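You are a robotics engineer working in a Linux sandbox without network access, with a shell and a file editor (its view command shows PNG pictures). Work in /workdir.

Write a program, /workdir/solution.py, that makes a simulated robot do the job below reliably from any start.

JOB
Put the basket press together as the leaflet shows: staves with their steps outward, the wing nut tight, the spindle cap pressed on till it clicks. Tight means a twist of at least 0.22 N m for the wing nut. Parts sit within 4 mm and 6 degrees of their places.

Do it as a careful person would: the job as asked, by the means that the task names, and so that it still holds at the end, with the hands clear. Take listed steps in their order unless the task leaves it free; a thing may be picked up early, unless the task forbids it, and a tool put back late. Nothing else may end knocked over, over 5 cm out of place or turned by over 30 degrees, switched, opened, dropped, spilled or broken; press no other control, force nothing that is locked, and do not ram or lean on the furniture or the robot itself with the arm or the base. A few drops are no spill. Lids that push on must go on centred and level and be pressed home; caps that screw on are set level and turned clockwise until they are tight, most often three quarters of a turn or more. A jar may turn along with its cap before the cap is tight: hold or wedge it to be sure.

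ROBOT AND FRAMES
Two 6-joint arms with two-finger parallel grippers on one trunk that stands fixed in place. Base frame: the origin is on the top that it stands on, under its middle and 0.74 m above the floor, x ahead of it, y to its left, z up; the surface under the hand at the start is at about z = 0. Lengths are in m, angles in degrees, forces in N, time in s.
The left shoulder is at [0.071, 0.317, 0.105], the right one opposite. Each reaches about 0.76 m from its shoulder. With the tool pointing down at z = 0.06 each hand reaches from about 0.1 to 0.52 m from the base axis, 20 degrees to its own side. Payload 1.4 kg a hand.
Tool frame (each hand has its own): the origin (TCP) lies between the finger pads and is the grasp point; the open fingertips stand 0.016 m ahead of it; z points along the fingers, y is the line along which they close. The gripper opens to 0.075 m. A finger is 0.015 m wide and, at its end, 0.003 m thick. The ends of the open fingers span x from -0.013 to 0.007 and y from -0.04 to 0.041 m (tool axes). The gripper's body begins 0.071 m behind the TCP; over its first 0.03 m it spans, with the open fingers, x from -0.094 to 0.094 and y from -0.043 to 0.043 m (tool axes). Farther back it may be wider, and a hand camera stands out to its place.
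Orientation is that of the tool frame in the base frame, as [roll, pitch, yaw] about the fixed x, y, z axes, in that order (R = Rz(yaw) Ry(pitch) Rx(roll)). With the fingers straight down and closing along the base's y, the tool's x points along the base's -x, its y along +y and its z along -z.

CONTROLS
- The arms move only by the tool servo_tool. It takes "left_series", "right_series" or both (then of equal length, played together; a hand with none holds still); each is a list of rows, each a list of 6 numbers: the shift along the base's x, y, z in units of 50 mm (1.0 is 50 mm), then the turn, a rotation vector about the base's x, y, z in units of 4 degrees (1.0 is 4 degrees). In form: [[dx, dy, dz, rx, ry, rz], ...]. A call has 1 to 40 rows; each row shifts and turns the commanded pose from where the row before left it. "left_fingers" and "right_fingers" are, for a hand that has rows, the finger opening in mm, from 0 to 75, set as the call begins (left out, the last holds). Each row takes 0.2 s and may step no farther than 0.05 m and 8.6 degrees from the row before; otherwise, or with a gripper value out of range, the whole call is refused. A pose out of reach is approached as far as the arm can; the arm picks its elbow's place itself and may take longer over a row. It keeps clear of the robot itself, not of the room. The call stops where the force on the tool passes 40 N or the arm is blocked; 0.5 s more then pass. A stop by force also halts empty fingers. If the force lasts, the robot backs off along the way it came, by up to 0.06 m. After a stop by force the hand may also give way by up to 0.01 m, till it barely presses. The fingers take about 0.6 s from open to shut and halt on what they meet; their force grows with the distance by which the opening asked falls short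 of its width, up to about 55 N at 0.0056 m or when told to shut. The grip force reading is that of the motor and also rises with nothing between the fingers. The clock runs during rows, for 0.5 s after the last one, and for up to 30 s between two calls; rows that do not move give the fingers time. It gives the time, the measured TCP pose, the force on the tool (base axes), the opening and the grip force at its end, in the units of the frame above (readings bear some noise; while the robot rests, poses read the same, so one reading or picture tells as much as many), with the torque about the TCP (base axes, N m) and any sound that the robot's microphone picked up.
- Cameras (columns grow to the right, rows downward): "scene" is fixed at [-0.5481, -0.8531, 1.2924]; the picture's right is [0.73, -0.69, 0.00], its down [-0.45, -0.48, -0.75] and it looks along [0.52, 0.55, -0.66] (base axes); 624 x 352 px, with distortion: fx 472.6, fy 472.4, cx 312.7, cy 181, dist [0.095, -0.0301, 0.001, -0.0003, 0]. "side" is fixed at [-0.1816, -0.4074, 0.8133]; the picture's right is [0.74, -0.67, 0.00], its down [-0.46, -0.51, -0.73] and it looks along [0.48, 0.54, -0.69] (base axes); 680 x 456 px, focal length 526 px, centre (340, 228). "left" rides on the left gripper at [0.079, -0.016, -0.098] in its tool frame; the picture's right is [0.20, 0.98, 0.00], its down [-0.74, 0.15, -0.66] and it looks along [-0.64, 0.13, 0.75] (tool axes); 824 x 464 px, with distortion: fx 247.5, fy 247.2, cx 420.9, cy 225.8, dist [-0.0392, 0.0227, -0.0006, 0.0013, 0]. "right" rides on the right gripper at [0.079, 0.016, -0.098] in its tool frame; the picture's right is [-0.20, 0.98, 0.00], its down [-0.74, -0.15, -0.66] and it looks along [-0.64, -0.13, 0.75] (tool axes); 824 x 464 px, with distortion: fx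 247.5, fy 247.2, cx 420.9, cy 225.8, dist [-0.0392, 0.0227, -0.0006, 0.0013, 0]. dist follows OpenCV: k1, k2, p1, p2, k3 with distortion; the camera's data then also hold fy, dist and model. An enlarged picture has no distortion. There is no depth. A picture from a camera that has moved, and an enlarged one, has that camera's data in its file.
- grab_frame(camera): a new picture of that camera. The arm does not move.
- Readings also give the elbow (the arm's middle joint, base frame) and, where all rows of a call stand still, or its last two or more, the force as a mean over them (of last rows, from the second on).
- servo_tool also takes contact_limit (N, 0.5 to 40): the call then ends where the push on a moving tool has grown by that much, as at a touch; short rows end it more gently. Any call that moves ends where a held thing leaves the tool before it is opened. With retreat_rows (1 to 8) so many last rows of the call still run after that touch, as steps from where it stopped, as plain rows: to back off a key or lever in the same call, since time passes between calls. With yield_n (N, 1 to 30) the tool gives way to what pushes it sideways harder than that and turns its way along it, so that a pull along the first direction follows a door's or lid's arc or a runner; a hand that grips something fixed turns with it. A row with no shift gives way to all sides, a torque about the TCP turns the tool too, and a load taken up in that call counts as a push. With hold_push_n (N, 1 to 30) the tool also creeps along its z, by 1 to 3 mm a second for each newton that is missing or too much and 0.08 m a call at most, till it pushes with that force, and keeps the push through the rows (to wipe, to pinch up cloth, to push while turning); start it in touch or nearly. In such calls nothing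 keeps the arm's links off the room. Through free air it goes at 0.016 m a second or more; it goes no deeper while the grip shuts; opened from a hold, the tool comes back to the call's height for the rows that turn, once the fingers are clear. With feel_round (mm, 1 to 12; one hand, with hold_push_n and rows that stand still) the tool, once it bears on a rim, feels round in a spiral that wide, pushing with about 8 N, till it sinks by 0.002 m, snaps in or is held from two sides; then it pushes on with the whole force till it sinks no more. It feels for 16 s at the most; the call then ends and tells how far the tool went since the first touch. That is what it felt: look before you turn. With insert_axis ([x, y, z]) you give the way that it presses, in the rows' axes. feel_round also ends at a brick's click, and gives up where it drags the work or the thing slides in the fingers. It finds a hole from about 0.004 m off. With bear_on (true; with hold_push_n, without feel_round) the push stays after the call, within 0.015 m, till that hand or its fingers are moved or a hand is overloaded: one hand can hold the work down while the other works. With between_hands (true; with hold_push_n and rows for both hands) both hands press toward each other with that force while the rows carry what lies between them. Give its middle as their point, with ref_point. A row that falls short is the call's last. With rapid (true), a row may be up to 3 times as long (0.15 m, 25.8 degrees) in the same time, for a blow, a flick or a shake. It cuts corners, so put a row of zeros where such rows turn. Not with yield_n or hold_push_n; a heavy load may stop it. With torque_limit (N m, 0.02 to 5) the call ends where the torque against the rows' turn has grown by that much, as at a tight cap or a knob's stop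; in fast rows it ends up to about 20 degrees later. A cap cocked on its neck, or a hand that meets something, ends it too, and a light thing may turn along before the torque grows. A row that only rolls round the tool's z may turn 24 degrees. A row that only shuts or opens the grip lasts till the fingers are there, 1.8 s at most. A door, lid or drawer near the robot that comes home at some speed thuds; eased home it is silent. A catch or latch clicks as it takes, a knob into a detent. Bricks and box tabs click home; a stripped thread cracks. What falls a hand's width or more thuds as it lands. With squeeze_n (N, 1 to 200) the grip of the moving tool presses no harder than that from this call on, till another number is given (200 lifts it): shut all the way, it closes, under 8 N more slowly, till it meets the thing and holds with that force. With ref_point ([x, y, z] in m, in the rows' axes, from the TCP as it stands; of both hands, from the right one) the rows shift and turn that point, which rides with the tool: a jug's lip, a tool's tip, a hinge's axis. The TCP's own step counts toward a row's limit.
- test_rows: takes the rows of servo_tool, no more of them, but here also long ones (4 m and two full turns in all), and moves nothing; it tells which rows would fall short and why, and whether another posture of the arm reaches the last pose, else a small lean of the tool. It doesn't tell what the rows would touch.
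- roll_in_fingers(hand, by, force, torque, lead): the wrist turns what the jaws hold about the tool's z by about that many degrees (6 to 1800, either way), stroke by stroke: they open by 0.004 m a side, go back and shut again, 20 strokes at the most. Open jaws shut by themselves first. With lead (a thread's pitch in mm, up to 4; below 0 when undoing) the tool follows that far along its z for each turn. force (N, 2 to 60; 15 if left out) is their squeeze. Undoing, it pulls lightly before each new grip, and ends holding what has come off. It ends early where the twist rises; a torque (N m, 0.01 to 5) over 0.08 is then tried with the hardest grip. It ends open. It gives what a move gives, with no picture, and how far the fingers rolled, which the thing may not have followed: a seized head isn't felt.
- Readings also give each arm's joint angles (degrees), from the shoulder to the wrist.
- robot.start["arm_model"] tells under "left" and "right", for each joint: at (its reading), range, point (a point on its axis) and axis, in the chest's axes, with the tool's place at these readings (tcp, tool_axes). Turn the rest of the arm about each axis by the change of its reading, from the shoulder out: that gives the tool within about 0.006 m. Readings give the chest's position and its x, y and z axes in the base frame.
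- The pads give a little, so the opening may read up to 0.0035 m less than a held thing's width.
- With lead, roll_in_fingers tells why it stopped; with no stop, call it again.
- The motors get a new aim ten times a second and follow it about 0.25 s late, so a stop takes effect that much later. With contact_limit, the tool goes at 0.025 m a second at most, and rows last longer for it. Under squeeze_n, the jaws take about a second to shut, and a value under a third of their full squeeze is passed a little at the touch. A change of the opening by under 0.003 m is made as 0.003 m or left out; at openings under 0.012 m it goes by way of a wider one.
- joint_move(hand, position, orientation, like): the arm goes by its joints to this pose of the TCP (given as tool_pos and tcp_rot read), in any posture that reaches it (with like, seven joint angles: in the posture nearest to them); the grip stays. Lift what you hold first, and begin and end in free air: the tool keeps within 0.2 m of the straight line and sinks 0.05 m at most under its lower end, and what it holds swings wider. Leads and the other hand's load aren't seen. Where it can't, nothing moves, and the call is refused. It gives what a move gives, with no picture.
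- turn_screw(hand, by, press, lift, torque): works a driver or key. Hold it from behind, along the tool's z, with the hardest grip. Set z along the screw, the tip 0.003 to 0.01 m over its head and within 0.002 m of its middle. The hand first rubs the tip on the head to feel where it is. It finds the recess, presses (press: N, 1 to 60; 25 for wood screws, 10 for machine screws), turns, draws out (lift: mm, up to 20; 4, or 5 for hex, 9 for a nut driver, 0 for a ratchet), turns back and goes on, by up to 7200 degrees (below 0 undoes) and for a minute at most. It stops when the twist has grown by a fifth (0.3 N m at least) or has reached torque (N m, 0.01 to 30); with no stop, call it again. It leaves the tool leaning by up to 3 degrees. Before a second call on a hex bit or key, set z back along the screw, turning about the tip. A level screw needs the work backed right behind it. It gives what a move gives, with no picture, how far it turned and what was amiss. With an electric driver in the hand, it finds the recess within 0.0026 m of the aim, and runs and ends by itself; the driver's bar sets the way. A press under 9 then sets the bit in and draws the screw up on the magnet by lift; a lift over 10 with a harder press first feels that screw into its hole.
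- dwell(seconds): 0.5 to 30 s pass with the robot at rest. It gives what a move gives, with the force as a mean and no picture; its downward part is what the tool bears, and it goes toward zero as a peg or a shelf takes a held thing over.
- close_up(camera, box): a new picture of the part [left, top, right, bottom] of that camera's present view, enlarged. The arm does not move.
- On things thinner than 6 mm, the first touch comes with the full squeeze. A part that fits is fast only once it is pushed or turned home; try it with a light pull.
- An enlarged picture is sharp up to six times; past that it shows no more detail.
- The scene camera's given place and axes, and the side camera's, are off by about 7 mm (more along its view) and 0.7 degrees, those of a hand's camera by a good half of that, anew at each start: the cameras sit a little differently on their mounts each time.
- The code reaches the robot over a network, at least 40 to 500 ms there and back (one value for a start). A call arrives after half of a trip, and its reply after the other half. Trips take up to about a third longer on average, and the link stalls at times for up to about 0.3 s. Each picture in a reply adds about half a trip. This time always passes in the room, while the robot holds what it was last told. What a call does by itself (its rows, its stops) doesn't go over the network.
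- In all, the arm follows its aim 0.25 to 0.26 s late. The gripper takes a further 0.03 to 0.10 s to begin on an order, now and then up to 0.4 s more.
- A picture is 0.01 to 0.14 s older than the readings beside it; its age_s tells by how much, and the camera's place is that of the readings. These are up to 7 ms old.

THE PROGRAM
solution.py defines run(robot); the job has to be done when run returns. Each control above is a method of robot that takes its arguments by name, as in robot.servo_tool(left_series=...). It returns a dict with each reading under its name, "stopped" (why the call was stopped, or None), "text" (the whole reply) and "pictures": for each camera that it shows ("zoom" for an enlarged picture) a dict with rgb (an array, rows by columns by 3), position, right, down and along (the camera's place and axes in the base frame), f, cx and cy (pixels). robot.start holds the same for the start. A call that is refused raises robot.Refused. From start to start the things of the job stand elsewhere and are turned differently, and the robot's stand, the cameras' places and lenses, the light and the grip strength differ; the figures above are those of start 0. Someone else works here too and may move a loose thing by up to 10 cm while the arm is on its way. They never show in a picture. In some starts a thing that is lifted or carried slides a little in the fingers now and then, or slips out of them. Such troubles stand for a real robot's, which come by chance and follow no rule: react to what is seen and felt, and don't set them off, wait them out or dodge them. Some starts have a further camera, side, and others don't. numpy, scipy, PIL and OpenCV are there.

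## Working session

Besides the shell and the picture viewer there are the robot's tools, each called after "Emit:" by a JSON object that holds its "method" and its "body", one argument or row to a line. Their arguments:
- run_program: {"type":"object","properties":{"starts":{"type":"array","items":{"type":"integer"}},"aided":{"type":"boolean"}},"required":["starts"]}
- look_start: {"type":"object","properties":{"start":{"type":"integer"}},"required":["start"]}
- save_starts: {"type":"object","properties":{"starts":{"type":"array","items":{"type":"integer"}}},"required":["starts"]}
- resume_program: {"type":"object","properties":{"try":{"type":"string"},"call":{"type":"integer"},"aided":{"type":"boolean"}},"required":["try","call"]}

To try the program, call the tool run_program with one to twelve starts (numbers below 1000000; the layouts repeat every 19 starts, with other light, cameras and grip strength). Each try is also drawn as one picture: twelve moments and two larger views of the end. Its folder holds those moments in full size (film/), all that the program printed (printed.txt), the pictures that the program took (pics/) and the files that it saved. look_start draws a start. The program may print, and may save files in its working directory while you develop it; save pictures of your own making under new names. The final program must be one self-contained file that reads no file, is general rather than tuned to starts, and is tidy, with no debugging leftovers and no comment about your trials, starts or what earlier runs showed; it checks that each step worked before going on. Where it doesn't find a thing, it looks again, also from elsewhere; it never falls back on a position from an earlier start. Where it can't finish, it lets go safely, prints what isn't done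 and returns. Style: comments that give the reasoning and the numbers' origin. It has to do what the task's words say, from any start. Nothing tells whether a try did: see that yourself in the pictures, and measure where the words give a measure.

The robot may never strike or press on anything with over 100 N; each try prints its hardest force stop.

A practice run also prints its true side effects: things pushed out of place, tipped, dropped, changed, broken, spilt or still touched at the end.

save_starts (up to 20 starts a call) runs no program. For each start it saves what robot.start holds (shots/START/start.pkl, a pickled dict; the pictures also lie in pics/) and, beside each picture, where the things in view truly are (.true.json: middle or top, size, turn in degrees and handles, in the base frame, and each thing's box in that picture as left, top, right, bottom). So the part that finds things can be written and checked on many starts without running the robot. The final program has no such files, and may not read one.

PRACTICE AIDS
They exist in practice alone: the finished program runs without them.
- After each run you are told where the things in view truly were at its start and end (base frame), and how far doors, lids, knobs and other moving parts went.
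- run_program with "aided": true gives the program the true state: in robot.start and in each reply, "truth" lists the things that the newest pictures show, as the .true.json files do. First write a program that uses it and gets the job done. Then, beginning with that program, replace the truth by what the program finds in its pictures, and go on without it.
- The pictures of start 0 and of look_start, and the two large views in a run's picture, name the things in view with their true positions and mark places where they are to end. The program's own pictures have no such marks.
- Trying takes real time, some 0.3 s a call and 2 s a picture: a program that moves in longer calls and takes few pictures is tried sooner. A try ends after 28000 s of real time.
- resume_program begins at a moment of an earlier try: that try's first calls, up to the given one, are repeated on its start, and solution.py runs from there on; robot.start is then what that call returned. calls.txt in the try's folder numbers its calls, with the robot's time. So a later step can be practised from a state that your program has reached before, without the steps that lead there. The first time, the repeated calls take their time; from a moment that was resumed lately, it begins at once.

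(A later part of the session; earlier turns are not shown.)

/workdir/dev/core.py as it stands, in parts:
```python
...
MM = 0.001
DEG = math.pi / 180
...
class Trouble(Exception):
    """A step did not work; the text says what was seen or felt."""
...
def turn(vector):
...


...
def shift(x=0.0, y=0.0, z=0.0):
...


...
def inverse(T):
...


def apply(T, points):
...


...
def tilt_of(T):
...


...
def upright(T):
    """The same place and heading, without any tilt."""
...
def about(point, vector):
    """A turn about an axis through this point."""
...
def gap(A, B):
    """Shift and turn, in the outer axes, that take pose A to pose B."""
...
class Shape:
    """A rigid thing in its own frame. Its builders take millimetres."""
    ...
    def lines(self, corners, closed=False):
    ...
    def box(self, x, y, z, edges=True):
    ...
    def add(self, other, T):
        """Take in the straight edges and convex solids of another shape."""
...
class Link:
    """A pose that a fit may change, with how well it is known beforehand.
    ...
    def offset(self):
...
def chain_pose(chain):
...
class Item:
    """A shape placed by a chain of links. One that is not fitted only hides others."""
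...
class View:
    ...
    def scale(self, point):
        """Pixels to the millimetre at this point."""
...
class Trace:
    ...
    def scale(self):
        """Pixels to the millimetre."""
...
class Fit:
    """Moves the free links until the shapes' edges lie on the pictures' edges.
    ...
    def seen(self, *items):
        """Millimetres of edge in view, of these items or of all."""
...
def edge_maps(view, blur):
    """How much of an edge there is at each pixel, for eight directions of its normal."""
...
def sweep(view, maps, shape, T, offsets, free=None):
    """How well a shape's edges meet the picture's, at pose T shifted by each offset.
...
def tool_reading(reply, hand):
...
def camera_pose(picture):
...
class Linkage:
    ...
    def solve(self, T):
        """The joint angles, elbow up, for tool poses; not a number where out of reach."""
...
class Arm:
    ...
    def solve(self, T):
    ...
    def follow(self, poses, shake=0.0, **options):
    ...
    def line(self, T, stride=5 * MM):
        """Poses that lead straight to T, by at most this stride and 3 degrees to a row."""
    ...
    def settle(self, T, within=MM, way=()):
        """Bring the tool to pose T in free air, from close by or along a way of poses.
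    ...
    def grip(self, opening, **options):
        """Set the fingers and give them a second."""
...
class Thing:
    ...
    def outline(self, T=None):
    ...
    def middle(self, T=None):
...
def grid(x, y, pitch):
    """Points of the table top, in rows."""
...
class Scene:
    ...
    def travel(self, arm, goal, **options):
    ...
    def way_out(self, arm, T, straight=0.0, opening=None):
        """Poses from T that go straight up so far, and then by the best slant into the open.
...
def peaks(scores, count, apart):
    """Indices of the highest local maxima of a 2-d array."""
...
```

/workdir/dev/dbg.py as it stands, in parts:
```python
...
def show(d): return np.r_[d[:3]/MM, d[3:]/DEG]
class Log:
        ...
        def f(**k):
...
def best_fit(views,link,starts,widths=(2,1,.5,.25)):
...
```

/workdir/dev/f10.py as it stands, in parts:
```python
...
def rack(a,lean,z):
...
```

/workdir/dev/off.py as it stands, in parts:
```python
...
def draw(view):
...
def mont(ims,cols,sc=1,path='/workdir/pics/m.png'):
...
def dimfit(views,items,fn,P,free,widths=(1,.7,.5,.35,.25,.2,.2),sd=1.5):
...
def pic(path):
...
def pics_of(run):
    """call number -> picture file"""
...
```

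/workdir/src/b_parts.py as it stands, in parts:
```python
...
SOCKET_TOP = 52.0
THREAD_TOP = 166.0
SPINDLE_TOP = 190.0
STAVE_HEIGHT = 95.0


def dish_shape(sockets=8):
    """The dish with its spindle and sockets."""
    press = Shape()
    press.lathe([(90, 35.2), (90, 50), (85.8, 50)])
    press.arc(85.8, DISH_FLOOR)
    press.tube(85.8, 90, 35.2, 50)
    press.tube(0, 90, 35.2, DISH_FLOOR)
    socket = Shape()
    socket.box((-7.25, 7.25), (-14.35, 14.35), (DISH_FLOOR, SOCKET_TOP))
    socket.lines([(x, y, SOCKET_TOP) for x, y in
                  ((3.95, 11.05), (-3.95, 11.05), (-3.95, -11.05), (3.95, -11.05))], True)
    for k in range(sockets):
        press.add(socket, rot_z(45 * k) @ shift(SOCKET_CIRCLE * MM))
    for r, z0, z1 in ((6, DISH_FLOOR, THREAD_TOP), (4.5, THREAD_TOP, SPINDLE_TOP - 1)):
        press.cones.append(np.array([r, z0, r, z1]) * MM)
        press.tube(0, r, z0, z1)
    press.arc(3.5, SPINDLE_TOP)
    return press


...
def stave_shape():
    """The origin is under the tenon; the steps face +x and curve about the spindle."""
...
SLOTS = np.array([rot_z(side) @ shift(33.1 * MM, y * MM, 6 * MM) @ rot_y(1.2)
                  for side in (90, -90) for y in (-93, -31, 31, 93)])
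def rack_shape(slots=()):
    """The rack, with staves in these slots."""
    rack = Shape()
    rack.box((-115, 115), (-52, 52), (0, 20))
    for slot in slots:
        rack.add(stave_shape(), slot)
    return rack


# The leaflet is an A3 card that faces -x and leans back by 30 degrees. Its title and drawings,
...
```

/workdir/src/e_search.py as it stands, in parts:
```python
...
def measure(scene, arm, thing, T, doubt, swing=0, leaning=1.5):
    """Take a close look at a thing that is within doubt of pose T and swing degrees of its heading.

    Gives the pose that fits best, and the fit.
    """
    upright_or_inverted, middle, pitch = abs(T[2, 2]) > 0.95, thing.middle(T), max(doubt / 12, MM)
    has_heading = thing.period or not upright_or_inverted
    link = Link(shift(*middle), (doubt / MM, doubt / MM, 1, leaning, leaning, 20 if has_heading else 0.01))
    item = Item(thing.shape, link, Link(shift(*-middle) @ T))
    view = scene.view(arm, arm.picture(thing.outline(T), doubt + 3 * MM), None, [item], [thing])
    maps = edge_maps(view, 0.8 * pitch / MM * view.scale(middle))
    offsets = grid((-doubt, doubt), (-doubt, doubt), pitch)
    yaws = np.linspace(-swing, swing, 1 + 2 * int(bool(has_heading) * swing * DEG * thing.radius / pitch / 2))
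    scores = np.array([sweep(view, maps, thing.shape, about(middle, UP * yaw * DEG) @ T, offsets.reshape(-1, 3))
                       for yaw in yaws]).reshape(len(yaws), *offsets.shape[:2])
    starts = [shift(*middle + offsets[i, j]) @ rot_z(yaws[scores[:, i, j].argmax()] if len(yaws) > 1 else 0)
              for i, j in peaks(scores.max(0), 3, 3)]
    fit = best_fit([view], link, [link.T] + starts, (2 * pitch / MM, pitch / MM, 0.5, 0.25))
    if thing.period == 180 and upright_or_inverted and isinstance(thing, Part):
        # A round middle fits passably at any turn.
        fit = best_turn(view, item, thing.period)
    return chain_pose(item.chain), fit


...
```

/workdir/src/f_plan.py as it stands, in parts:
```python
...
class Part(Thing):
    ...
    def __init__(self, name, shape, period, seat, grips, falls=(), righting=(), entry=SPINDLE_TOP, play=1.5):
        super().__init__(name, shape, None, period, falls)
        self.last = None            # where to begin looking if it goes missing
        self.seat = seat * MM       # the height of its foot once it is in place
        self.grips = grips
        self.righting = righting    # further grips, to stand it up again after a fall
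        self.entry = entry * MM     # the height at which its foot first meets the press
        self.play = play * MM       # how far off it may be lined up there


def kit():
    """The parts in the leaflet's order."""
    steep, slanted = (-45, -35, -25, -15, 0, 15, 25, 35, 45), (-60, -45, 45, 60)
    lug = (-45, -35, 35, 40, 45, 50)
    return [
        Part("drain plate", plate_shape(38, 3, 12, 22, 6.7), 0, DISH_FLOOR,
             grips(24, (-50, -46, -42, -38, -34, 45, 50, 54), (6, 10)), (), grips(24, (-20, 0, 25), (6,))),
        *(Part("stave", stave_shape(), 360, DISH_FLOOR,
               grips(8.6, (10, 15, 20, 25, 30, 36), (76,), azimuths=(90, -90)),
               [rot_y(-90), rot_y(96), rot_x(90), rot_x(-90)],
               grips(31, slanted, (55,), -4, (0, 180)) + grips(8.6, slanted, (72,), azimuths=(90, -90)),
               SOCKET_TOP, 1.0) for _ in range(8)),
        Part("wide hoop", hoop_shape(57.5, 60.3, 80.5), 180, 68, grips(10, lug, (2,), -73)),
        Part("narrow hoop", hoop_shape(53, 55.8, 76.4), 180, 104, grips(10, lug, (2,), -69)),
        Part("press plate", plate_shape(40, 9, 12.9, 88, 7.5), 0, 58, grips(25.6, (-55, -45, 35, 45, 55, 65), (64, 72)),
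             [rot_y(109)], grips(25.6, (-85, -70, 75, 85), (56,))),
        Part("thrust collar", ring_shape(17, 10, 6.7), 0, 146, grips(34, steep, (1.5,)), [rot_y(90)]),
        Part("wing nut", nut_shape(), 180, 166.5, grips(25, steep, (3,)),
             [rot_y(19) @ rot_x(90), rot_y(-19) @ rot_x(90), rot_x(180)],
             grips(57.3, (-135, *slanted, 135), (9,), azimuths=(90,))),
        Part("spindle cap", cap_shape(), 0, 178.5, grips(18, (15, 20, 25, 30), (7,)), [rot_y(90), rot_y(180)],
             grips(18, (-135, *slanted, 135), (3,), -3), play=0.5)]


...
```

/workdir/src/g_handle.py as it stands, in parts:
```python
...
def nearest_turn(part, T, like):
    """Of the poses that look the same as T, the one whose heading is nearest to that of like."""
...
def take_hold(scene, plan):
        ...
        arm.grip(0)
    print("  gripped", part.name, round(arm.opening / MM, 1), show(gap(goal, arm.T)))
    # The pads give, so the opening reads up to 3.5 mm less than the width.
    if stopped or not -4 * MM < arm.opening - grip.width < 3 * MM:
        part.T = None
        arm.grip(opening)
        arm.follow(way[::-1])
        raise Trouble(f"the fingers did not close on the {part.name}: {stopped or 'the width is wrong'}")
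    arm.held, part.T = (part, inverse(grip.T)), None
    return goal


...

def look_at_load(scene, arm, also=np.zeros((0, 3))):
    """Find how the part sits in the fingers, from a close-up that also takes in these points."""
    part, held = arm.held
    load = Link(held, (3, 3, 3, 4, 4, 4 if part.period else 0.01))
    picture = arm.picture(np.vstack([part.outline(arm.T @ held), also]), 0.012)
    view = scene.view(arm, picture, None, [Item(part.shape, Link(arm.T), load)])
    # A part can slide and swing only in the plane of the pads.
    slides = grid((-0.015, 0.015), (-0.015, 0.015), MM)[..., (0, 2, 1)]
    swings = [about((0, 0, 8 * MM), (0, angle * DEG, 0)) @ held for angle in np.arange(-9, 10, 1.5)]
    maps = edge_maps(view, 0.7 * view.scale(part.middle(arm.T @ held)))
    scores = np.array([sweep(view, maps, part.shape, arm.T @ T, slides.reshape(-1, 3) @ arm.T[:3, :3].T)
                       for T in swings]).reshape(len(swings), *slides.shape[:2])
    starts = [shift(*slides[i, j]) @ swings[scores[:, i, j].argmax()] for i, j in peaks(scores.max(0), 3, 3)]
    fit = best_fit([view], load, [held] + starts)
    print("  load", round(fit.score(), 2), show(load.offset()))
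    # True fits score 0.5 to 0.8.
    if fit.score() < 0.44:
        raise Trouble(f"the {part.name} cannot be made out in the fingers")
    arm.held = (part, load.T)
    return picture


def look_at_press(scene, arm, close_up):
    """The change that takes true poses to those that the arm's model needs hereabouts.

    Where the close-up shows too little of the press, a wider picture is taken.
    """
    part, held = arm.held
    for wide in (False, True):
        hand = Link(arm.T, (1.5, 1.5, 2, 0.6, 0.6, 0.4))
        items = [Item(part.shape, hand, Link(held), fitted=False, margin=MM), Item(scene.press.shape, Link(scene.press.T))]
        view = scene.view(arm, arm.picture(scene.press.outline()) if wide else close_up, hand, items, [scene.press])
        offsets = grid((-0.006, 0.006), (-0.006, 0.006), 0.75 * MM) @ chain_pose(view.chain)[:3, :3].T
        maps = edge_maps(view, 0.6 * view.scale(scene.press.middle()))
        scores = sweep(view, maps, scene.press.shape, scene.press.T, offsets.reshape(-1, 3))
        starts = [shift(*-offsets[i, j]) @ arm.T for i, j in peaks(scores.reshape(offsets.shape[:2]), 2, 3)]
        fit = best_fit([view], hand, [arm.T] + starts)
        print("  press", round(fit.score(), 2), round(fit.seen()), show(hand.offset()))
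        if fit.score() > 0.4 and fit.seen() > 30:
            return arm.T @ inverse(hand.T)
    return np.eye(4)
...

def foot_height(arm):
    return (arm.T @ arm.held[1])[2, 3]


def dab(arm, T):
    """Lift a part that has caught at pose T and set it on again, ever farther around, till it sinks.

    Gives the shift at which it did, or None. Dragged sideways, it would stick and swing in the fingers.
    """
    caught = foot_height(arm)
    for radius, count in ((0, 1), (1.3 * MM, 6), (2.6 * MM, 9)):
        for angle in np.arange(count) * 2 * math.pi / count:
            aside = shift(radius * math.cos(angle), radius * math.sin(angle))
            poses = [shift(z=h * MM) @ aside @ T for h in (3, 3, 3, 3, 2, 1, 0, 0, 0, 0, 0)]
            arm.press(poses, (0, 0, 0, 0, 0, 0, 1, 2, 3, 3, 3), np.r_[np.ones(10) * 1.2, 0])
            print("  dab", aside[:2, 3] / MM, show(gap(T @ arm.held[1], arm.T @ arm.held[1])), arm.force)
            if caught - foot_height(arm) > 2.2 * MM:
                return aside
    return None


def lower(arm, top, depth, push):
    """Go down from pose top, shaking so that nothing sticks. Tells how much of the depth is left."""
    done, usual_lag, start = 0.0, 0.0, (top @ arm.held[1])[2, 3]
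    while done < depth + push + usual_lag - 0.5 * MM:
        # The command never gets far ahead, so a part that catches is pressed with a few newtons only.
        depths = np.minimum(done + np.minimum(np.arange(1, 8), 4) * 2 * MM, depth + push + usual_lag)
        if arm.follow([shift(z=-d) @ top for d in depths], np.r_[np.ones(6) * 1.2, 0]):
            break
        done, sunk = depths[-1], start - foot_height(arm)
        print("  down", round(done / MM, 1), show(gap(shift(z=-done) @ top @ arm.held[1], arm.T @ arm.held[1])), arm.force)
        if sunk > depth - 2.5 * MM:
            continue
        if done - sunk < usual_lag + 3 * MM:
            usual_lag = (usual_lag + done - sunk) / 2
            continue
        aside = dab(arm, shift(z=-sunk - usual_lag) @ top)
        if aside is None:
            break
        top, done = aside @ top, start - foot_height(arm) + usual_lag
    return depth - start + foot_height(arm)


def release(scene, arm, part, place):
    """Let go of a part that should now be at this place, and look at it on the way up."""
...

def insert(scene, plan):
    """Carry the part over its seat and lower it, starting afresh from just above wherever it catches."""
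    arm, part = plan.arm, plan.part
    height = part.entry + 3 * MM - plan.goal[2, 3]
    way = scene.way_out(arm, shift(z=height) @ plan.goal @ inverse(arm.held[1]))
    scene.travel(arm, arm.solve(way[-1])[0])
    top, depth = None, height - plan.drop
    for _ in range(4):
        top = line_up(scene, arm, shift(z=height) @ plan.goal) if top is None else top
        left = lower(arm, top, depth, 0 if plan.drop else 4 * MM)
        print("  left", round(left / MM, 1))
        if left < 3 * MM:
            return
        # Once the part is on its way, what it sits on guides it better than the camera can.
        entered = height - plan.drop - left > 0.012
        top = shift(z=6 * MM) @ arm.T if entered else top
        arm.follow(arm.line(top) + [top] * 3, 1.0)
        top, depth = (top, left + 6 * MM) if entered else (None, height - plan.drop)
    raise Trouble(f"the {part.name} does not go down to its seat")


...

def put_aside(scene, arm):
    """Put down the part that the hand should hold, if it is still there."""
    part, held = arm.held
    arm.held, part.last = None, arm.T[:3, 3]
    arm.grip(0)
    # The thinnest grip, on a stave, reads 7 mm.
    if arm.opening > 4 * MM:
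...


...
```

```bash
cd /workdir; cat dev/dbg.py dev/off.py dev/f7.py dev/l1.py dev/mont.py
```

```text
# ===== dev harness =====
import pickle, time, os
np.set_printoptions(precision=2, suppress=True, linewidth=170)
def show(d): return np.r_[d[:3]/MM, d[3:]/DEG]
class Log:
    def __init__(s, robot, n=0):
        s.r=robot; s.start=robot.start; s.Refused=robot.Refused; s.n=n; s.t=0
    def __getattr__(s, name):
        if name.startswith('__'): raise AttributeError(name)
        def f(**k):
            r=getattr(s.r,name)(**k); s.n+=1; s.t=r.get('time_s',s.t); s.last=r
            if r.get('stopped'): print(f'  [{s.n}] stopped:',r['stopped'])
            for line in r['text'].split('\n'):
                if not line.startswith(('left_','right_','time_s','chest','left joints','right joints','stops so far','stopped in')) and name not in('grab_frame','close_up','test_rows') and line.strip() and 'truth' not in line: print(f'  [{s.n}] text:',line[:300])
            return r
        return f
def draw(view, fit=None):
    im=view.picture['rgb'][:,:,::-1].copy()
    for t in view.traces():
        t.search(4); t.match(max(.8,.3*t.scale()))
        for u,s in zip(t.at,t.support): cv2.circle(im,tuple(int(x) for x in u*16),12,(0,255,0) if s>.2 else(255,0,255),-1,cv2.LINE_AA,4)
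    return im
NO=[0]
def snap(view,label):
    im=draw(view); cv2.putText(im,label,(5,18),0,.55,(0,255,255),2); NO[0]+=1
    cv2.imwrite(f'v{LOG.n:04d}_{NO[0]:03d}.jpg',im,[cv2.IMWRITE_JPEG_QUALITY,88])
_best=best_fit
def best_fit(views,link,starts,widths=(2,1,.5,.25)):
    f=_best(views,link,starts,widths)
    for v in views: snap(v,f'{LOG.n} score {f.score():.2f} seen {f.seen():.0f}')
    return f
def truth(robot):
    th={}
    for t in robot.start['truth']: th.setdefault(t['name'],[]).append(t)
    return th
def _enc(o):
    return o
def save(scene,name):
    for a in scene.arms: a.reply=None
    import copyreg,io
    class P(pickle.Pickler):
        def persistent_id(s,o):
            if o is scene.robot: return 'robot'
            if isinstance(o,type) and globals().get(o.__name__) is o: return 'cls:'+o.__name__
    P(open(f'state_{name}_{LOG.n}.pkl','wb')).dump(scene);print('saved',name,LOG.n)
def load(path,robot):
    class U(pickle.Unpickler):
        def persistent_load(s,k): return robot if k=='robot' else globals()[k[4:]]
    return U(open(path,'rb')).load()
def seed(scene,robot):
    th={}
    for t in robot.start['truth']: th[(t['name'],tuple(t['centre']))]=t
    W=scene.press.T@shift(-.35,-.15);print('gauge',W[:2,3]/MM,yaw_of(W))
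    parts=scene.parts=kit();S=[t for t in th.values() if t['name']=='beech stave'];c=np.mean([t['centre'] for t in S],0)
    for p in parts:
        if p.name=='stave':
            t=S.pop();a=t['yaw']+90;p.T=W@shift(*t['centre'][:2],.006)@rot_z(a)@shift(-4.25*MM)
        else:
            t=[t for t in th.values() if t['name']==p.name][0];p.T=W@shift(*t['centre'][:2])@rot_z(t['yaw'])
    scene.rack=Thing('rack',rack_shape(),W@shift(*c[:2])@rot_z(a+90));scene.things+=parts+[scene.rack]
    scene.things.remove(scene.beyond);scene.floor=0
    wall=Shape();wall.prism(*([(0,y,0),(96,y,265),(190,y,0)] for y in(-350,300)));scene.things.append(Thing('leaflet',wall,shift(.55,.15)))
def lean(G): return -math.degrees(math.asin(np.clip(G[2,0],-1,1)))
def tell(p): print(f'[{LOG.n} {LOG.t:.0f}s] plan',p.part.name,p.arm.hand,'lean',round(lean(p.grip.T)),'strain',round(p.strain,1),'drop',round(p.drop/MM),'yaws',round(yaw_of(p.source)),round(yaw_of(p.goal)),'' if p.final else f'STAGE {p.goal[:3,3]/MM} tilt {tilt_of(p.goal):.0f}',f'cpu {time.process_time():.0f}')
def _tinit(s,*a):
    Exception.__init__(s,*a);print(f'  [{LOG.n}] TROUBLE',*a)
Trouble.__init__=_tinit
def keep(arm,picture): pickle.dump((arm.hand,arm.reading,arm.opening,picture),open(f'wide_{LOG.n}.pkl','wb'))
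def refresh(scene):
    for t in scene.things:
        if not isinstance(t,Part): t.__init__(t.name,press_shape() if t.name=='press' else t.shape,t.T,t.period)
    for p,n in zip(scene.parts,kit()):
        T,last=p.T,getattr(p,'last',None);p.__dict__.update(n.__dict__);p.T=T;p.last=last
    scene.__dict__.setdefault('shunned',[]);scene.__dict__.setdefault('clicked',False)
    for a in scene.arms: a.heard='';a.linkage.limits[0,2]=20*DEG
def resume(robot,path):
    global LOG
    LOG=robot=Log(robot,int(path.split('_')[-1][:-4]));scene=load('/workdir/runs/'+path,robot);refresh(scene);return scene

import traceback,sys
NOTES=[]
def _tinit(s,*a):
    Exception.__init__(s,*a);print(f'  [{LOG.n}] TROUBLE',*a);NOTES.append(f'{LOG.n}:'+str(a[0])[4:48])
Trouble.__init__=_tinit
_seat_next=seat_next
def seat_next(scene,parts):
    save(scene,parts[0].name.replace(' ',''));return _seat_next(scene,parts)
_screw=screw_nut
def screw_nut(scene,nut):
    save(scene,'screw');return _screw(scene,nut)
_kit=find_kit
def find_kit(scene,parts):
    scene.parts=parts;save(scene,'cal');_kit(scene,parts)
def finish(): print(' '*2500,f'{LOG.t:.0f}s cpu {time.process_time():.0f}',NOTES[:8])
def go_on(scene,first=0):
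    for s in steps_of(scene.parts)[first:]: persist(scene,*s[1:])
    for a in scene.arms: free_hand(scene,a)
_run=run
def guarded(f):
    def run(robot):
        try: f(robot)
        except Exception as e: traceback.print_exc(file=sys.stdout);NOTES.append('EXC '+repr(e)[:80])
        finish()
    return run
@guarded
def run(robot):
    global LOG
    LOG=Log(robot);_run(LOG)
import sys,pickle,glob,os,time
sys.path.insert(0,'/workdir/dev')
import core
from core import *
np.set_printoptions(precision=2,suppress=True,linewidth=170)
def show(d): return np.r_[d[:3]/MM,d[3:]/DEG]
class Fake: pass
def load(path,robot=None):
    robot=robot or Fake()
    class U(pickle.Unpickler):
        def persistent_load(s,k): return robot if k=='robot' else getattr(core,k[4:])
    return U(open(path,'rb')).load()
def draw(view):
    im=view.picture['rgb'][:,:,::-1].copy()
    for t in view.traces():
        t.search(4); t.match(max(.8,.3*t.scale()))
        for u,s in zip(t.at,t.support): cv2.circle(im,tuple(int(x) for x in u*16),12,(0,255,0) if s>.2 else(255,0,255),-1,cv2.LINE_AA,4)
    return im
def mont(ims,cols,sc=1,path='/workdir/pics/m.png'):
    ims=[cv2.resize(i,None,fx=sc,fy=sc,interpolation=cv2.INTER_AREA) for i in ims]
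    H=max(i.shape[0] for i in ims);W=max(i.shape[1] for i in ims);rows=(len(ims)+cols-1)//cols
    M=np.zeros((H*rows,W*cols,3),np.uint8)
    for k,i in enumerate(ims):M[k//cols*H:k//cols*H+i.shape[0],k%cols*W:k%cols*W+i.shape[1]]=i
    cv2.imwrite(path,M)
from scipy.spatial import cKDTree
def dimfit(views,items,fn,P,free,widths=(1,.7,.5,.35,.25,.2,.2),sd=1.5):
    p0=dict(P)
    for w in widths:
        s=fn(**P)
        for it in items: it.shape=s
        f=Fit(views,(w,));n=6*len(f.slots);N=n+len(free);H=np.zeros((N,N));b=np.zeros(N)
        for link,k in f.slots.items(): H[6*k:6*k+6,6*k:6*k+6]=link.weight;b[6*k:6*k+6]=-link.weight@link.offset()
        pert={}
        for j,k in enumerate(free):
            H[n+j,n+j]=sd**-2;b[n+j]=-(P[k]-p0[k])/sd**2;Q=dict(P);Q[k]+=1e-4;pert[k]=fn(**Q)
        for t in f.traces:
            away,trust=t.match(t.sigma);ww=trust*np.minimum(t.length,5)/20/t.sigma**2
            J=np.zeros((len(away),N));J[:,:n]=t.rows(f.slots);T=chain_pose(t.item.chain);eye=apply(inverse(T),chain_pose(t.view.chain)[:3,3])
            if t.item in items:
                base=t.item.shape.edges_from(eye)[0];idx=cKDTree(base).query(t.points)[1];g=t.gradient()@T[:3,:3]
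                for j,k in enumerate(free):
                    q=pert[k].edges_from(eye)[0]
                    if len(q)==len(base): J[:,n+j]=(g*(q-base)[idx]).sum(1)/1e-4
            H+=J.T@(J*ww[:,None]);b+=J.T@(ww*away)
        C=np.linalg.inv(H);d=C@b
        for link,k in f.slots.items(): link.T=link.T@pose(turn(d[6*k+3:6*k+6]),d[6*k:6*k+3])
        for j,k in enumerate(free): P[k]+=d[n+j]
    s=fn(**P)
    for it in items: it.shape=s
    print(', '.join(f'{k}={P[k]:.2f}({math.sqrt(C[n+j,n+j]):.2f})' for j,k in enumerate(free)))
    return Fit(views,(.2,))
import json
def pic(path):
    p=json.load(open(path[:-4]+'.json'));p['rgb']=cv2.imread(path)[:,:,::-1].copy();return p
def at_picture(arm,p,opening=None):
    """put the arm where it stood for this picture (zoom pictures look along other axes)"""
    arm.picture=lambda *a,**k:p
def pics_of(run):
    """call number -> picture file"""
    ns=[int(l.split()[0]) for l in open(f'/workdir/runs/{run}/calls.txt') if 'close_up' in l or 'grab_frame' in l]
    fs=sorted((f for f in glob.glob(f'/workdir/runs/{run}/pics/*.png') if '/000_' not in f),key=lambda f:int(f.split('/')[-1].split('_')[0]))
    return dict(zip(ns[len(ns)-len(fs):],fs))
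from off import *
def wide(run):
    sc=load(glob.glob(f'/workdir/runs/{run}/state_kit*')[0]);out=[]
    for f in sorted(glob.glob(f'/workdir/runs/{run}/wide_*'),key=lambda f:int(f.split('_')[-1][:-4])): out.append(pickle.load(open(f,'rb')))
    return sc,out
def at(sc,w):
    arm=getattr(sc,w[0]);arm.reading=w[1];arm.opening=w[2];return arm
if __name__=='__main__':
    ims=[]
    for run in('030_start11','030_start16'):
        sc,W=wide(run)
        for w in W[:2]: ims.append(w[3]['rgb'][:,:,::-1])
    mont(ims,2,.85)
from off import *
import re
def looks(run):
    L=open(f'/workdir/runs/{run}/printed.txt').read().split('\n');out=[]
    zs=sorted(glob.glob(f'/workdir/runs/{run}/v*.jpg'))
    plans=[(int(re.match(r'\[(\d+)',l)[1]),l) for l in L if re.match(r'\[\d+ \d+s\] plan',l)]
    return plans
def cases(run):
    plans=looks(run);calls={}
    for f in sorted(glob.glob(f'/workdir/runs/{run}/v*.jpg')): calls.setdefault(int(f.split('/')[-1][1:5]),[]).append(f)
    for (n,l),(n2,_) in zip(plans,plans[1:]+[(9999,'')]):
        if 'plan stave' in l and 'STAGE' not in l:
            yield n,l,[c for c in calls if n<c<n2 and len(calls[c])==2]
if __name__=='__main__':
  for run in sys.argv[1:]:
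    sc=load(glob.glob(f'/workdir/runs/{run}/state_cal*')[0]);arm=sc.left;arm.opening=.0075;st=kit()[1];sc.things=[]
    for n,l,cs in cases(run):
        ln=int(re.search(r'lean (-?\d+)',l)[1]);print(run,n,ln)
        for c in cs:
            f=[pics_of(run)[c]]
            if not f: continue
            p=pic(f[0]);res=[]
            for spread,widths in(((3,3,3,4,4,4),(2,1,.5,.25)),((1,1,1,.6,.6,.6),(2,1,.5,.25)),((.7,.7,.7,.4,.4,.3),(1.5,1,.5,.25))):
                best=None
                for g in grips(8.6,(ln,),(76,),azimuths=(90,-90)):
                    pads=shift(z=.008);ld=Link(pads,spread);held=inverse(g.T);it=Item(st.shape,Link(np.eye(4)),ld,Link(inverse(pads)@held))
                    fit=Fit([sc.view(arm,p,Link(np.eye(4)),[it])],widths);D=g.T@chain_pose(it.chain)
                    if best is None or fit.score()>best[0]: best=(fit.score(),np.r_[D[:3,3]/MM,turn_vector(D)/DEG])
                res.append('%.2f '%best[0]+' '.join('%4.1f'%x for x in best[1]))
            print('  ',c,' | '.join(res))
import sys,cv2,numpy as np
# usage: mont.py out cols scale rot files...
out=sys.argv[1];cols=int(sys.argv[2]);sc=float(sys.argv[3]);rot=int(sys.argv[4])
ims=[]
for f in sys.argv[5:]:
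    im=cv2.imread(f)
    if rot: im=im[::-1,::-1]
    im=cv2.resize(im,None,fx=sc,fy=sc,interpolation=cv2.INTER_AREA)
    cv2.putText(im,f.split('/')[-1][:-4],(3,14),0,0.5,(255,255,0),1);ims.append(im)
H=max(i.shape[0] for i in ims);W=max(i.shape[1] for i in ims)
rows=(len(ims)+cols-1)//cols
M=np.zeros((H*rows,W*cols,3),np.uint8)
for k,i in enumerate(ims): M[k//cols*H:k//cols*H+i.shape[0],k%cols*W:k%cols*W+i.shape[1]]=i
cv2.imwrite(out,M)
```

View /workdir/start0/pics/000_side.png

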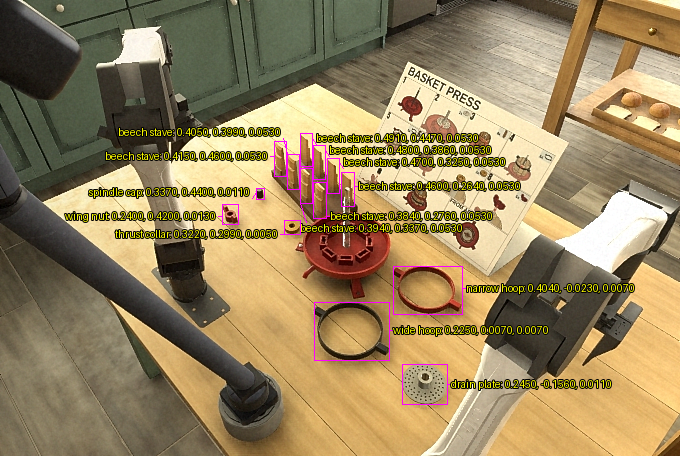

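```bash
cd /workdir; ls runs | tail -8; ls runs/031_start16 | grep -v '^v0' | head -50; grep -n "TROUBLE\|plan\|stopped\|text" runs/031_start16/printed.txt | head -80
```

```text
028_start9
029_start14
030_start1
030_start11
030_start16
031_start0
031_start11
031_start16
calls.txt
film
film.png
pics
printed.txt
solution.py
state_cal_68.pkl
state_drainplate_107.pkl
state_drainplate_155.pkl
state_stave_155.pkl
state_stave_182.pkl
state_stave_207.pkl
state_stave_221.pkl
state_stave_282.pkl
state_stave_313.pkl
state_stave_327.pkl
state_stave_373.pkl
state_stave_379.pkl
state_stave_499.pkl
state_stave_505.pkl
state_stave_613.pkl
state_stave_641.pkl
state_stave_653.pkl
state_stave_672.pkl
wide_100.pkl
wide_106.pkl
wide_239.pkl
wide_394.pkl
wide_399.pkl
wide_403.pkl
wide_407.pkl
wide_411.pkl
wide_417.pkl
wide_423.pkl
wide_429.pkl
wide_435.pkl
wide_441.pkl
wide_447.pkl
wide_453.pkl
wide_459.pkl
wide_465.pkl
wide_470.pkl
wide_520.pkl
wide_526.pkl
wide_532.pkl
wide_538.pkl
wide_544.pkl
wide_550.pkl
wide_556.pkl
wide_560.pkl
20:[107 209s] plan drain plate left lean -38 strain 3.7 drop 10 yaws 36 98  cpu 60
53:[155 328s] plan stave left lean 36 strain 0.6 drop 0 yaws -14 -135  cpu 64
71:[182 395s] plan stave left lean 30 strain 0.8 drop 0 yaws -14 -90  cpu 68
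88:[207 455s] plan stave left lean 36 strain 0.7 drop 0 yaws -14 -180  cpu 73
91:  [218] stopped: stopped in row 24 (left hand): the held thing left the tool; the commanded pose is now the measured one
92:  [218] text: heard: thud
93:  [218] TROUBLE the stave slipped in the fingers
103:[242 513s] plan stave left lean 36 strain 0.7 drop 0 yaws 166 0  cpu 89
131:[282 630s] plan stave left lean 36 strain 0.6 drop 0 yaws 166 90  cpu 96
150:[313 710s] plan stave left lean 30 strain 0.9 drop 0 yaws 166 45  cpu 101
153:  [324] stopped: stopped in row 9 (left hand): the held thing left the tool; the commanded pose is now the measured one
154:  [324] TROUBLE the stave slipped in the fingers
160:[348 762s] plan stave left lean 36 strain 1.3 drop 0 yaws -14 -45  cpu 108
176:[373 824s] plan stave left lean 30 strain 1.5 drop 0 yaws 9 45  cpu 111
178:  [377] TROUBLE the stave is not where it was
234:[471 1092s] plan stave left lean 30 strain 1.3 drop 0 yaws 166 45  cpu 310
253:[499 1178s] plan stave left lean 20 strain 1.4 drop 0 yaws -180 135  cpu 313
255:  [503] TROUBLE the stave is not where it was
304:[586 1399s] plan stave left lean 60 strain 6.4 drop 0 yaws 107 -14 STAGE [451.95 463.42   5.97] tilt 1 cpu 473
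315:[613 1479s] plan stave left lean 36 strain 0.7 drop 0 yaws -13 -180  cpu 475
332:[641 1554s] plan stave left lean 60 strain 5.8 drop 0 yaws -179 166 STAGE [403.36 540.01   5.97] tilt 1 cpu 480
335:  [651] TROUBLE the fingers did not close on the stave: the width is wrong
349:  [670] TROUBLE no hand can take the stave to its seat
352:  [672] TROUBLE no hand can take the stave to its seat
355:  [672] TROUBLE no hand can take the stave to its seat
358:  [672] TROUBLE no hand can take the stave to its seat
361:  [672] TROUBLE no hand can take the stave to its seat
363:  [672] TROUBLE it did not work in 18 rounds
```

```bash
cd /workdir; cp -r src src_031; python3 - <<'EOF'
import re
def sub(path, old, new, count=1):
    s=open(path).read()
    assert old in s, (path, old)
    open(path,'w').write(s.replace(old,new,count))
g='src/g_handle.py'
s=open(g).read()
a=s.index('def look_at_load'); b=s.index('def foot_height')
s=s[:a]+'''def look_at_load(scene, arm, also=np.zeros((0, 3))):
    """Find how the part sits in the fingers, from a close-up that also takes in these points."""
    part, held = arm.held
    picture = arm.picture(np.vstack([part.outline(arm.T @ held), also]), 0.012)
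    pads = shift(z=8 * MM)

    def fitted(spread, starts):
        load, rest = Link(pads, spread), Link(inverse(pads) @ part.gripped)
        view = scene.view(arm, picture, None, [Item(part.shape, Link(arm.T), load, rest)])
        fit = best_fit([view], load, [T @ inverse(rest.T) for T in starts], (1.5, 1, 0.5, 0.25))
        return fit.score(), load.T @ rest.T

    # Seen end on, a part fits many poses about equally well, so it counts as sitting much as it
    # was gripped unless the picture clearly shows that it slid or swung in the plane of the pads.
    score, T = fitted((1, 0.7, 1, 0.5, 0.7, 0.5), [part.gripped, held])
    view = scene.view(arm, picture)
    slides = grid((-0.018, 0.018), (-0.018, 0.018), MM)[..., (0, 2, 1)]
    swings = [about(pads[:3, 3], (0, angle * DEG, 0)) @ held for angle in np.arange(-12, 13, 1.5)]
    maps = edge_maps(view, 0.7 * view.scale(part.middle(arm.T @ held)))
    scores = np.array([sweep(view, maps, part.shape, arm.T @ swung, slides.reshape(-1, 3) @ arm.T[:3, :3].T)
                       for swung in swings]).reshape(len(swings), *slides.shape[:2])
    slid_score, slid = fitted((8, 1, 8, 1, 8, 1), [T] + [shift(*slides[i, j]) @ swings[scores[:, i, j].argmax()]
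                                                         for i, j in peaks(scores.max(0), 3, 3)])
    print("  load", round(score, 2), show(gap(pads, T @ inverse(part.gripped) @ pads)), round(slid_score, 2), show(gap(pads, slid @ inverse(part.gripped) @ pads)))
    if slid_score > score + 0.05:
        score, T, part.gripped = slid_score, slid, slid
    # True fits score 0.45 to 0.8.
    if score < 0.38:
        raise Trouble(f"the {part.name} cannot be made out in the fingers")
    arm.held = (part, T)
    return picture


def look_at_base(scene, arm, base, close_up):
    """The change that takes true poses to those that the arm's model needs hereabouts, from how
    the press or the rack shows. Where the close-up has too little of it, a wider picture is taken."""
    part, held = arm.held
    for wide in (False, True):
        hand = Link(arm.T, (1.5, 1.5, 2, 0.6, 0.6, 0.4))
        items = [Item(part.shape, hand, Link(held), fitted=False, margin=MM), Item(base.shape, Link(base.T))]
        view = scene.view(arm, arm.picture(base.outline()) if wide else close_up, hand, items, [base])
        offsets = grid((-0.006, 0.006), (-0.006, 0.006), 0.75 * MM) @ chain_pose(view.chain)[:3, :3].T
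        maps = edge_maps(view, 0.6 * view.scale(base.middle()))
        scores = sweep(view, maps, base.shape, base.T, offsets.reshape(-1, 3))
        starts = [shift(*-offsets[i, j]) @ arm.T for i, j in peaks(scores.reshape(offsets.shape[:2]), 2, 3)]
        fit = best_fit([view], hand, [arm.T] + starts)
        print("  base", round(fit.score(), 2), round(fit.seen()), show(hand.offset()))
        if fit.score() > 0.4 and fit.seen() > 30:
            return arm.T @ inverse(hand.T)
    return np.eye(4)


def line_up(scene, arm, base, target):
    """Hold the part at the target pose, looking and correcting in turn. Gives the tool's pose for it."""
    part = arm.held[0]
    below = apply(target, [(x, y, -0.025) for x in (-0.02, 0.02) for y in (-0.02, 0.02)])
    for _ in range(5):
        change = look_at_base(scene, arm, base, look_at_load(scene, arm, below))
        now = inverse(change) @ arm.T @ arm.held[1]
        goal = change @ nearest_turn(part, target, now) @ inverse(arm.held[1])
        error = gap(now, nearest_turn(part, target, now))
        print("  error", show(error))
        if np.linalg.norm(error[:2]) < part.play and abs(error[2]) < 2 * MM and np.linalg.norm(error[3:]) < DEG:
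            return goal
        way = scene.way_out(arm, goal)[::-1] if np.linalg.norm(error[:3]) > 0.012 else [goal]
        arm.settle(goal, 1.2 * MM, arm.line(way[0]) + way[1:])
    if np.linalg.norm(error[:3]) + 0.06 * np.linalg.norm(error[3:]) > 5 * MM:
        raise Trouble(f"the {part.name} cannot be lined up")
    return goal


'''+s[b:]
s=s.replace("((0, 1), (1.3 * MM, 6), (2.6 * MM, 9))","((0, 1), (1.3 * MM, 6), (2.6 * MM, 9), (3.9 * MM, 12))")
s=s.replace("        if sunk > depth - 2.5 * MM:\n","        if sunk > depth - 3.5 * MM:\n")
s=s.replace('''        aside = dab(arm, shift(z=-sunk - usual_lag) @ top)
        if aside is None:
''','''        aside = None if guided(arm) else dab(arm, shift(z=-sunk - usual_lag) @ top)
        if aside is None:
''')
s=s.replace('''def dab(arm, T):''','''def guided(arm):
    """Whether the load is so far down the spindle that it has nothing left to catch on."""
    part, held = arm.held
    return "plate" in part.name and 0.03 < foot_height(arm) < THREAD_TOP * MM - 0.016


def dab(arm, T):''')
a=s.index('def insert'); b=s.index('def put_aside')
s=s[:a]+'''def insert(scene, arm, base, seat, drop=0.0):
    """Carry the load over its seat on the press or in the rack, and lower it to so far above it.

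    Where it catches, it starts afresh from the top.
    """
    part = arm.held[0]
    height = part.entry + 3 * MM - part.seat
    way = scene.way_out(arm, shift(z=height) @ seat @ inverse(arm.held[1]))
    scene.travel(arm, arm.solve(way[-1])[0])
    for attempt in range(3):
        top = line_up(scene, arm, base, shift(z=height) @ seat)
        left = lower(arm, top, height - drop, 0 if drop else 4 * MM)
        print("  left", round(left / MM, 1))
        # A long bore can bind on the spindle in the soft wrist; let go, it slides the rest of the way.
        if left < 4 * MM or guided(arm) and left + drop < 0.04 + 0.02 * attempt:
            return
        arm.follow(arm.line(top) + [top] * 3, 1.0)
    raise Trouble(f"the {part.name} does not go down to its seat")


def set_down(scene, arm, place):
    """Put the held part down on the table, or into the rack."""
    part, above = arm.held[0], shift(z=0.02) @ place
    if part.name == "stave" and tilt_of(place) < 30:
        insert(scene, arm, scene.rack, place)
    else:
        scene.travel(arm, arm.solve(scene.way_out(arm, above @ inverse(arm.held[1]))[-1])[0])
        with contextlib.suppress(Trouble):
            look_at_load(scene, arm)
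        way = scene.way_out(arm, above @ inverse(arm.held[1]))[::-1]
        arm.settle(way[-1], 1.5 * MM, arm.line(way[0]) + way[1:])
        lower(arm, way[-1], 0.02, 2 * MM)
    release(scene, arm, part, place)


'''+s[b:]
s=s.replace("    arm.held, part.T = (part, inverse(grip.T)), None\n","    part.T, part.gripped = None, inverse(grip.T)\n    arm.held = (part, part.gripped)\n")
open(g,'w').write(s)
sub('src/i_job.py',"    insert(scene, plan)\n","    insert(scene, arm, scene.press, plan.goal, plan.drop)\n")
sub('src/f_plan.py',"        self.seat = seat * MM ","        self.gripped = None         # its pose in the tool frame when it was last gripped\n        self.seat = seat * MM ")
sub('src/f_plan.py',"(-55, -45, 35, 45, 55, 65)","(-55, -45, 35, 45, 55)")
sub('src/e_search.py',"leaning, leaning, 20 if has_heading else 0.01))","leaning, leaning, turning))")
sub('src/e_search.py',"    link = Link(shift(*middle), (doubt","    any_turn = thing.period == 180 and upright_or_inverted and isinstance(thing, Part)\n    turning = 20 if any_turn else 3 + swing if has_heading else 0.01\n    link = Link(shift(*middle), (doubt")
sub('src/e_search.py',"    if thing.period == 180 and upright_or_inverted and isinstance(thing, Part):\n","    if any_turn:\n")
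sub('src/b_parts.py','''    for slot in slots:
        rack.add(stave_shape(), slot)
''','''    for slot in slots:
        rack.add(stave_shape(), slot)
    for slot in () if len(slots) else SLOTS:
        rack.lines(apply(upright(slot), np.array(MOUTH) * MM) / MM + (0, 0, 14), True)
''')
sub('src/b_parts.py','''    socket.lines([(x, y, SOCKET_TOP) for x, y in
                  ((3.95, 11.05), (-3.95, 11.05), (-3.95, -11.05), (3.95, -11.05))], True)
''','''    socket.lines(np.array(MOUTH) + (0, 0, SOCKET_TOP), True)
''')
sub('src/b_parts.py','''STAVE_HEIGHT = 95.0
''','''# The opening of a socket, and of a slot in the rack.
MOUTH = [(3.95, 11.05, 0), (-3.95, 11.05, 0), (-3.95, -11.05, 0), (3.95, -11.05, 0)]
''')
EOF
grep -n STAVE_HEIGHT src/*; dev/mk.sh dev/dbg.py; python3 dev/mont.py pics/m.png 2 0.9 0 runs/031_start16/v05{9,8}*.jpg; ls runs/031_start16/v05{9,8}*.jpg runs/031_start16/v06[01]*
```

```text
runs/031_start16/v0586_191.jpg
runs/031_start16/v0590_192.jpg
runs/031_start16/v0600_193.jpg
runs/031_start16/v0612_194.jpg
runs/031_start16/v0617_195.jpg
```

```bash
cd /workdir; cat > dev/r1.py <<'EOF'
from off import *
run='031_start16'
P=pics_of(run);print([c for c in P if 595<c<660])
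sc=load(f'/workdir/runs/{run}/state_stave_613.pkl')
ims=[]
for c in [c for c in P if 595<c<660][:6]:
    p=pic(P[c]);cam=Link(camera_pose(p),(20,20,20,5,5,5))
    ims.append(p['rgb'][:,:,::-1])
mont(ims,2,.8)
EOF
cd dev; python3 r1.py
```

```text
[600, 612, 617, 627, 632, 640, 645, 656, 657, 658, 659]
```

View /workdir/pics/m.png

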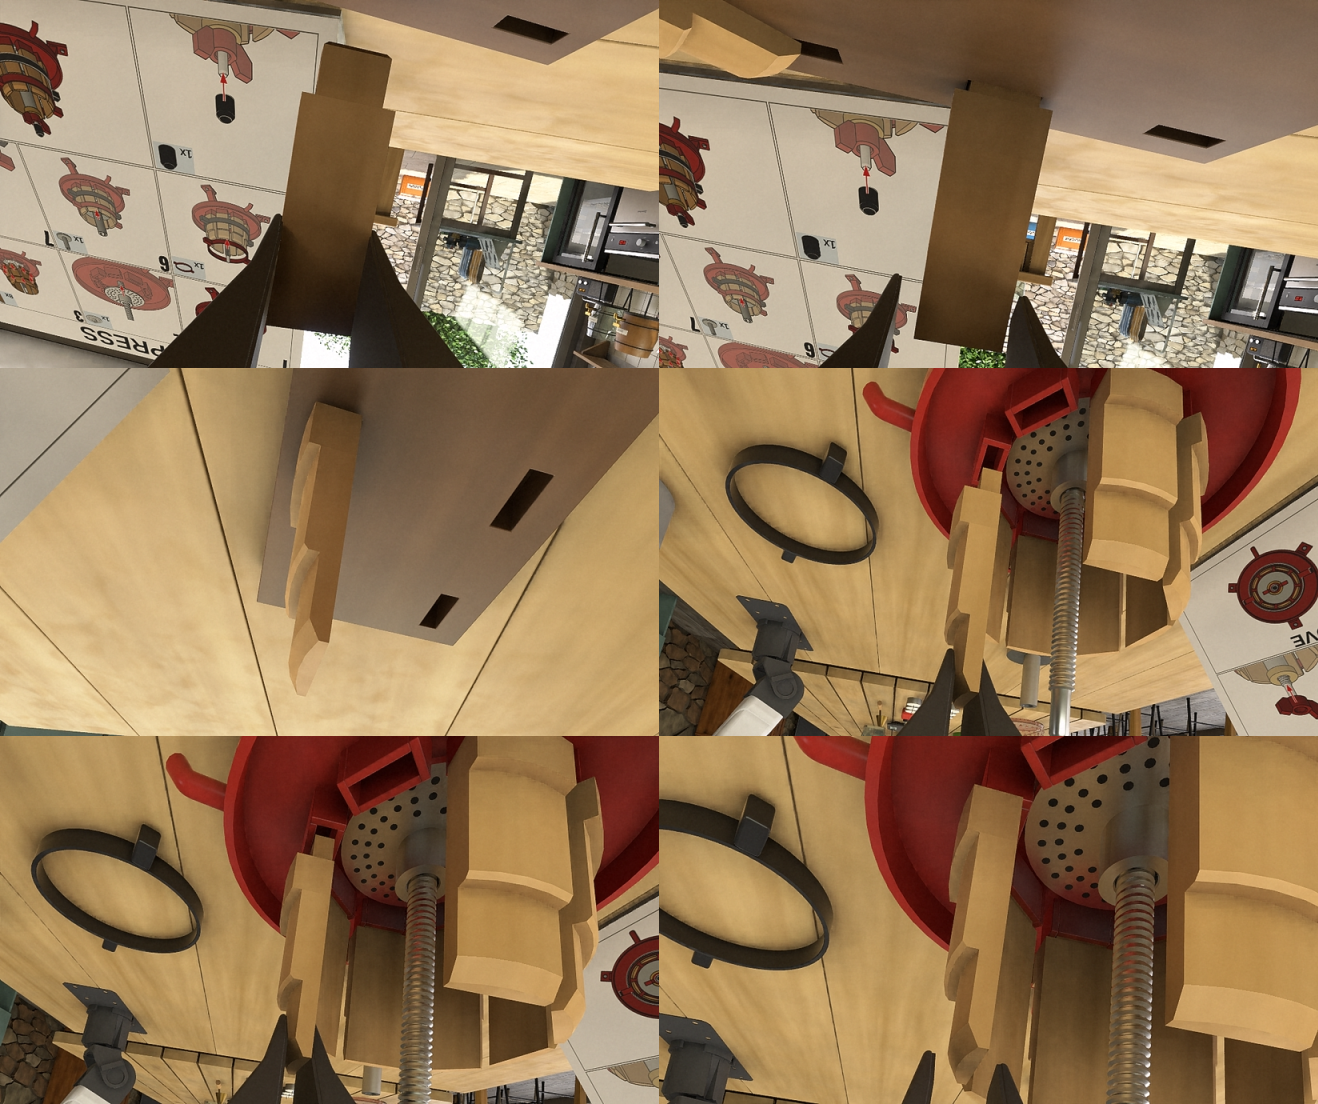

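```bash
cd /workdir; cat > dev/r1.py <<'EOF'
from off import *
run='031_start16'
P=pics_of(run)
sc=load(f'/workdir/runs/{run}/state_stave_613.pkl')
import re
# arm pose from the picture's camera data: zoom pictures share the position
calls={int(l.split()[0]):l for l in open(f'/workdir/runs/{run}/calls.txt')}
print(calls[617][:300])
ims=[]
W=sorted(glob.glob(f'/workdir/runs/{run}/wide_5*'))
def rk(x=33.1,y1=31,y2=93,hx=3.95,hy=11.05,L=115,Wd=52,H=20):
    r=Shape();r.box((-L,L),(-Wd,Wd),(0,H))
    for s in(-1,1):
        for y in(-y2,-y1,y1,y2): r.lines([(y+a*hy,s*x+b*hx,H) for a,b in((1,1),(-1,1),(-1,-1),(1,-1))],True)
    return r
arm=sc.left
for c in (600,612,617):
    p=pic(P[c]);raw=camera_pose(p)
    # raw camera -> true camera through the arm's model
    p0=arm.lens;M0=inverse(tool_reading(pickle.load(open('/workdir/shots/16/start.pkl','rb')),'left'))@camera_pose(p0)
    print(c,[k for k in p if k!='rgb'],p['f'])
    from scipy.optimize import least_squares as ls
    # zoom axes equal the wide camera's?
    reading=arm.linkage.solve((raw@inverse(M0))[None])[0];arm.reading=reading
    hand=Link(arm.T,(3,3,3,1,1,1));it=Item(rk(),Link(sc.rack.T))
    v=sc.view(arm,p,hand,[it],[sc.rack]+sc.parts);f=Fit([v],(3,2,1,.5,.25));print(f.score(),f.seen(),show(hand.offset()))
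    if c!=600: f=dimfit([v],[it],rk,dict(x=33.1,y1=31,y2=93,hx=3.95,hy=11.05),['x','hx','hy','y2']);print(f.score())
    ims.append(draw(v))
mont(ims,2,.8)
EOF
cd dev; python3 r1.py
```

```text
617 1487.0 s close_up

600 ['position', 'right', 'down', 'along', 'f', 'cx', 'cy', 'age_s'] 479.7
0.7958610537873391 198.0 [ 1.71  2.88  0.11  0.07  0.03 -0.32]
612 ['position', 'right', 'down', 'along', 'f', 'cx', 'cy', 'age_s'] 502.0
0.34276378425050524 420.0 [ 2.5   0.15  0.58 -0.44  0.12  0.57]
x=33.35(0.41), hx=4.10(0.14), hy=11.74(0.15), y2=93.07(0.30)
0.5285733853497799
617 ['position', 'right', 'down', 'along', 'f', 'cx', 'cy', 'age_s'] 606.7
0.5005885115855301 579.0 [-1.15 -0.38  2.14 -0.04  0.69  0.05]
x=33.06(0.07), hx=4.29(0.06), hy=11.66(0.10), y2=93.16(0.24)
0.5788407104940415
```

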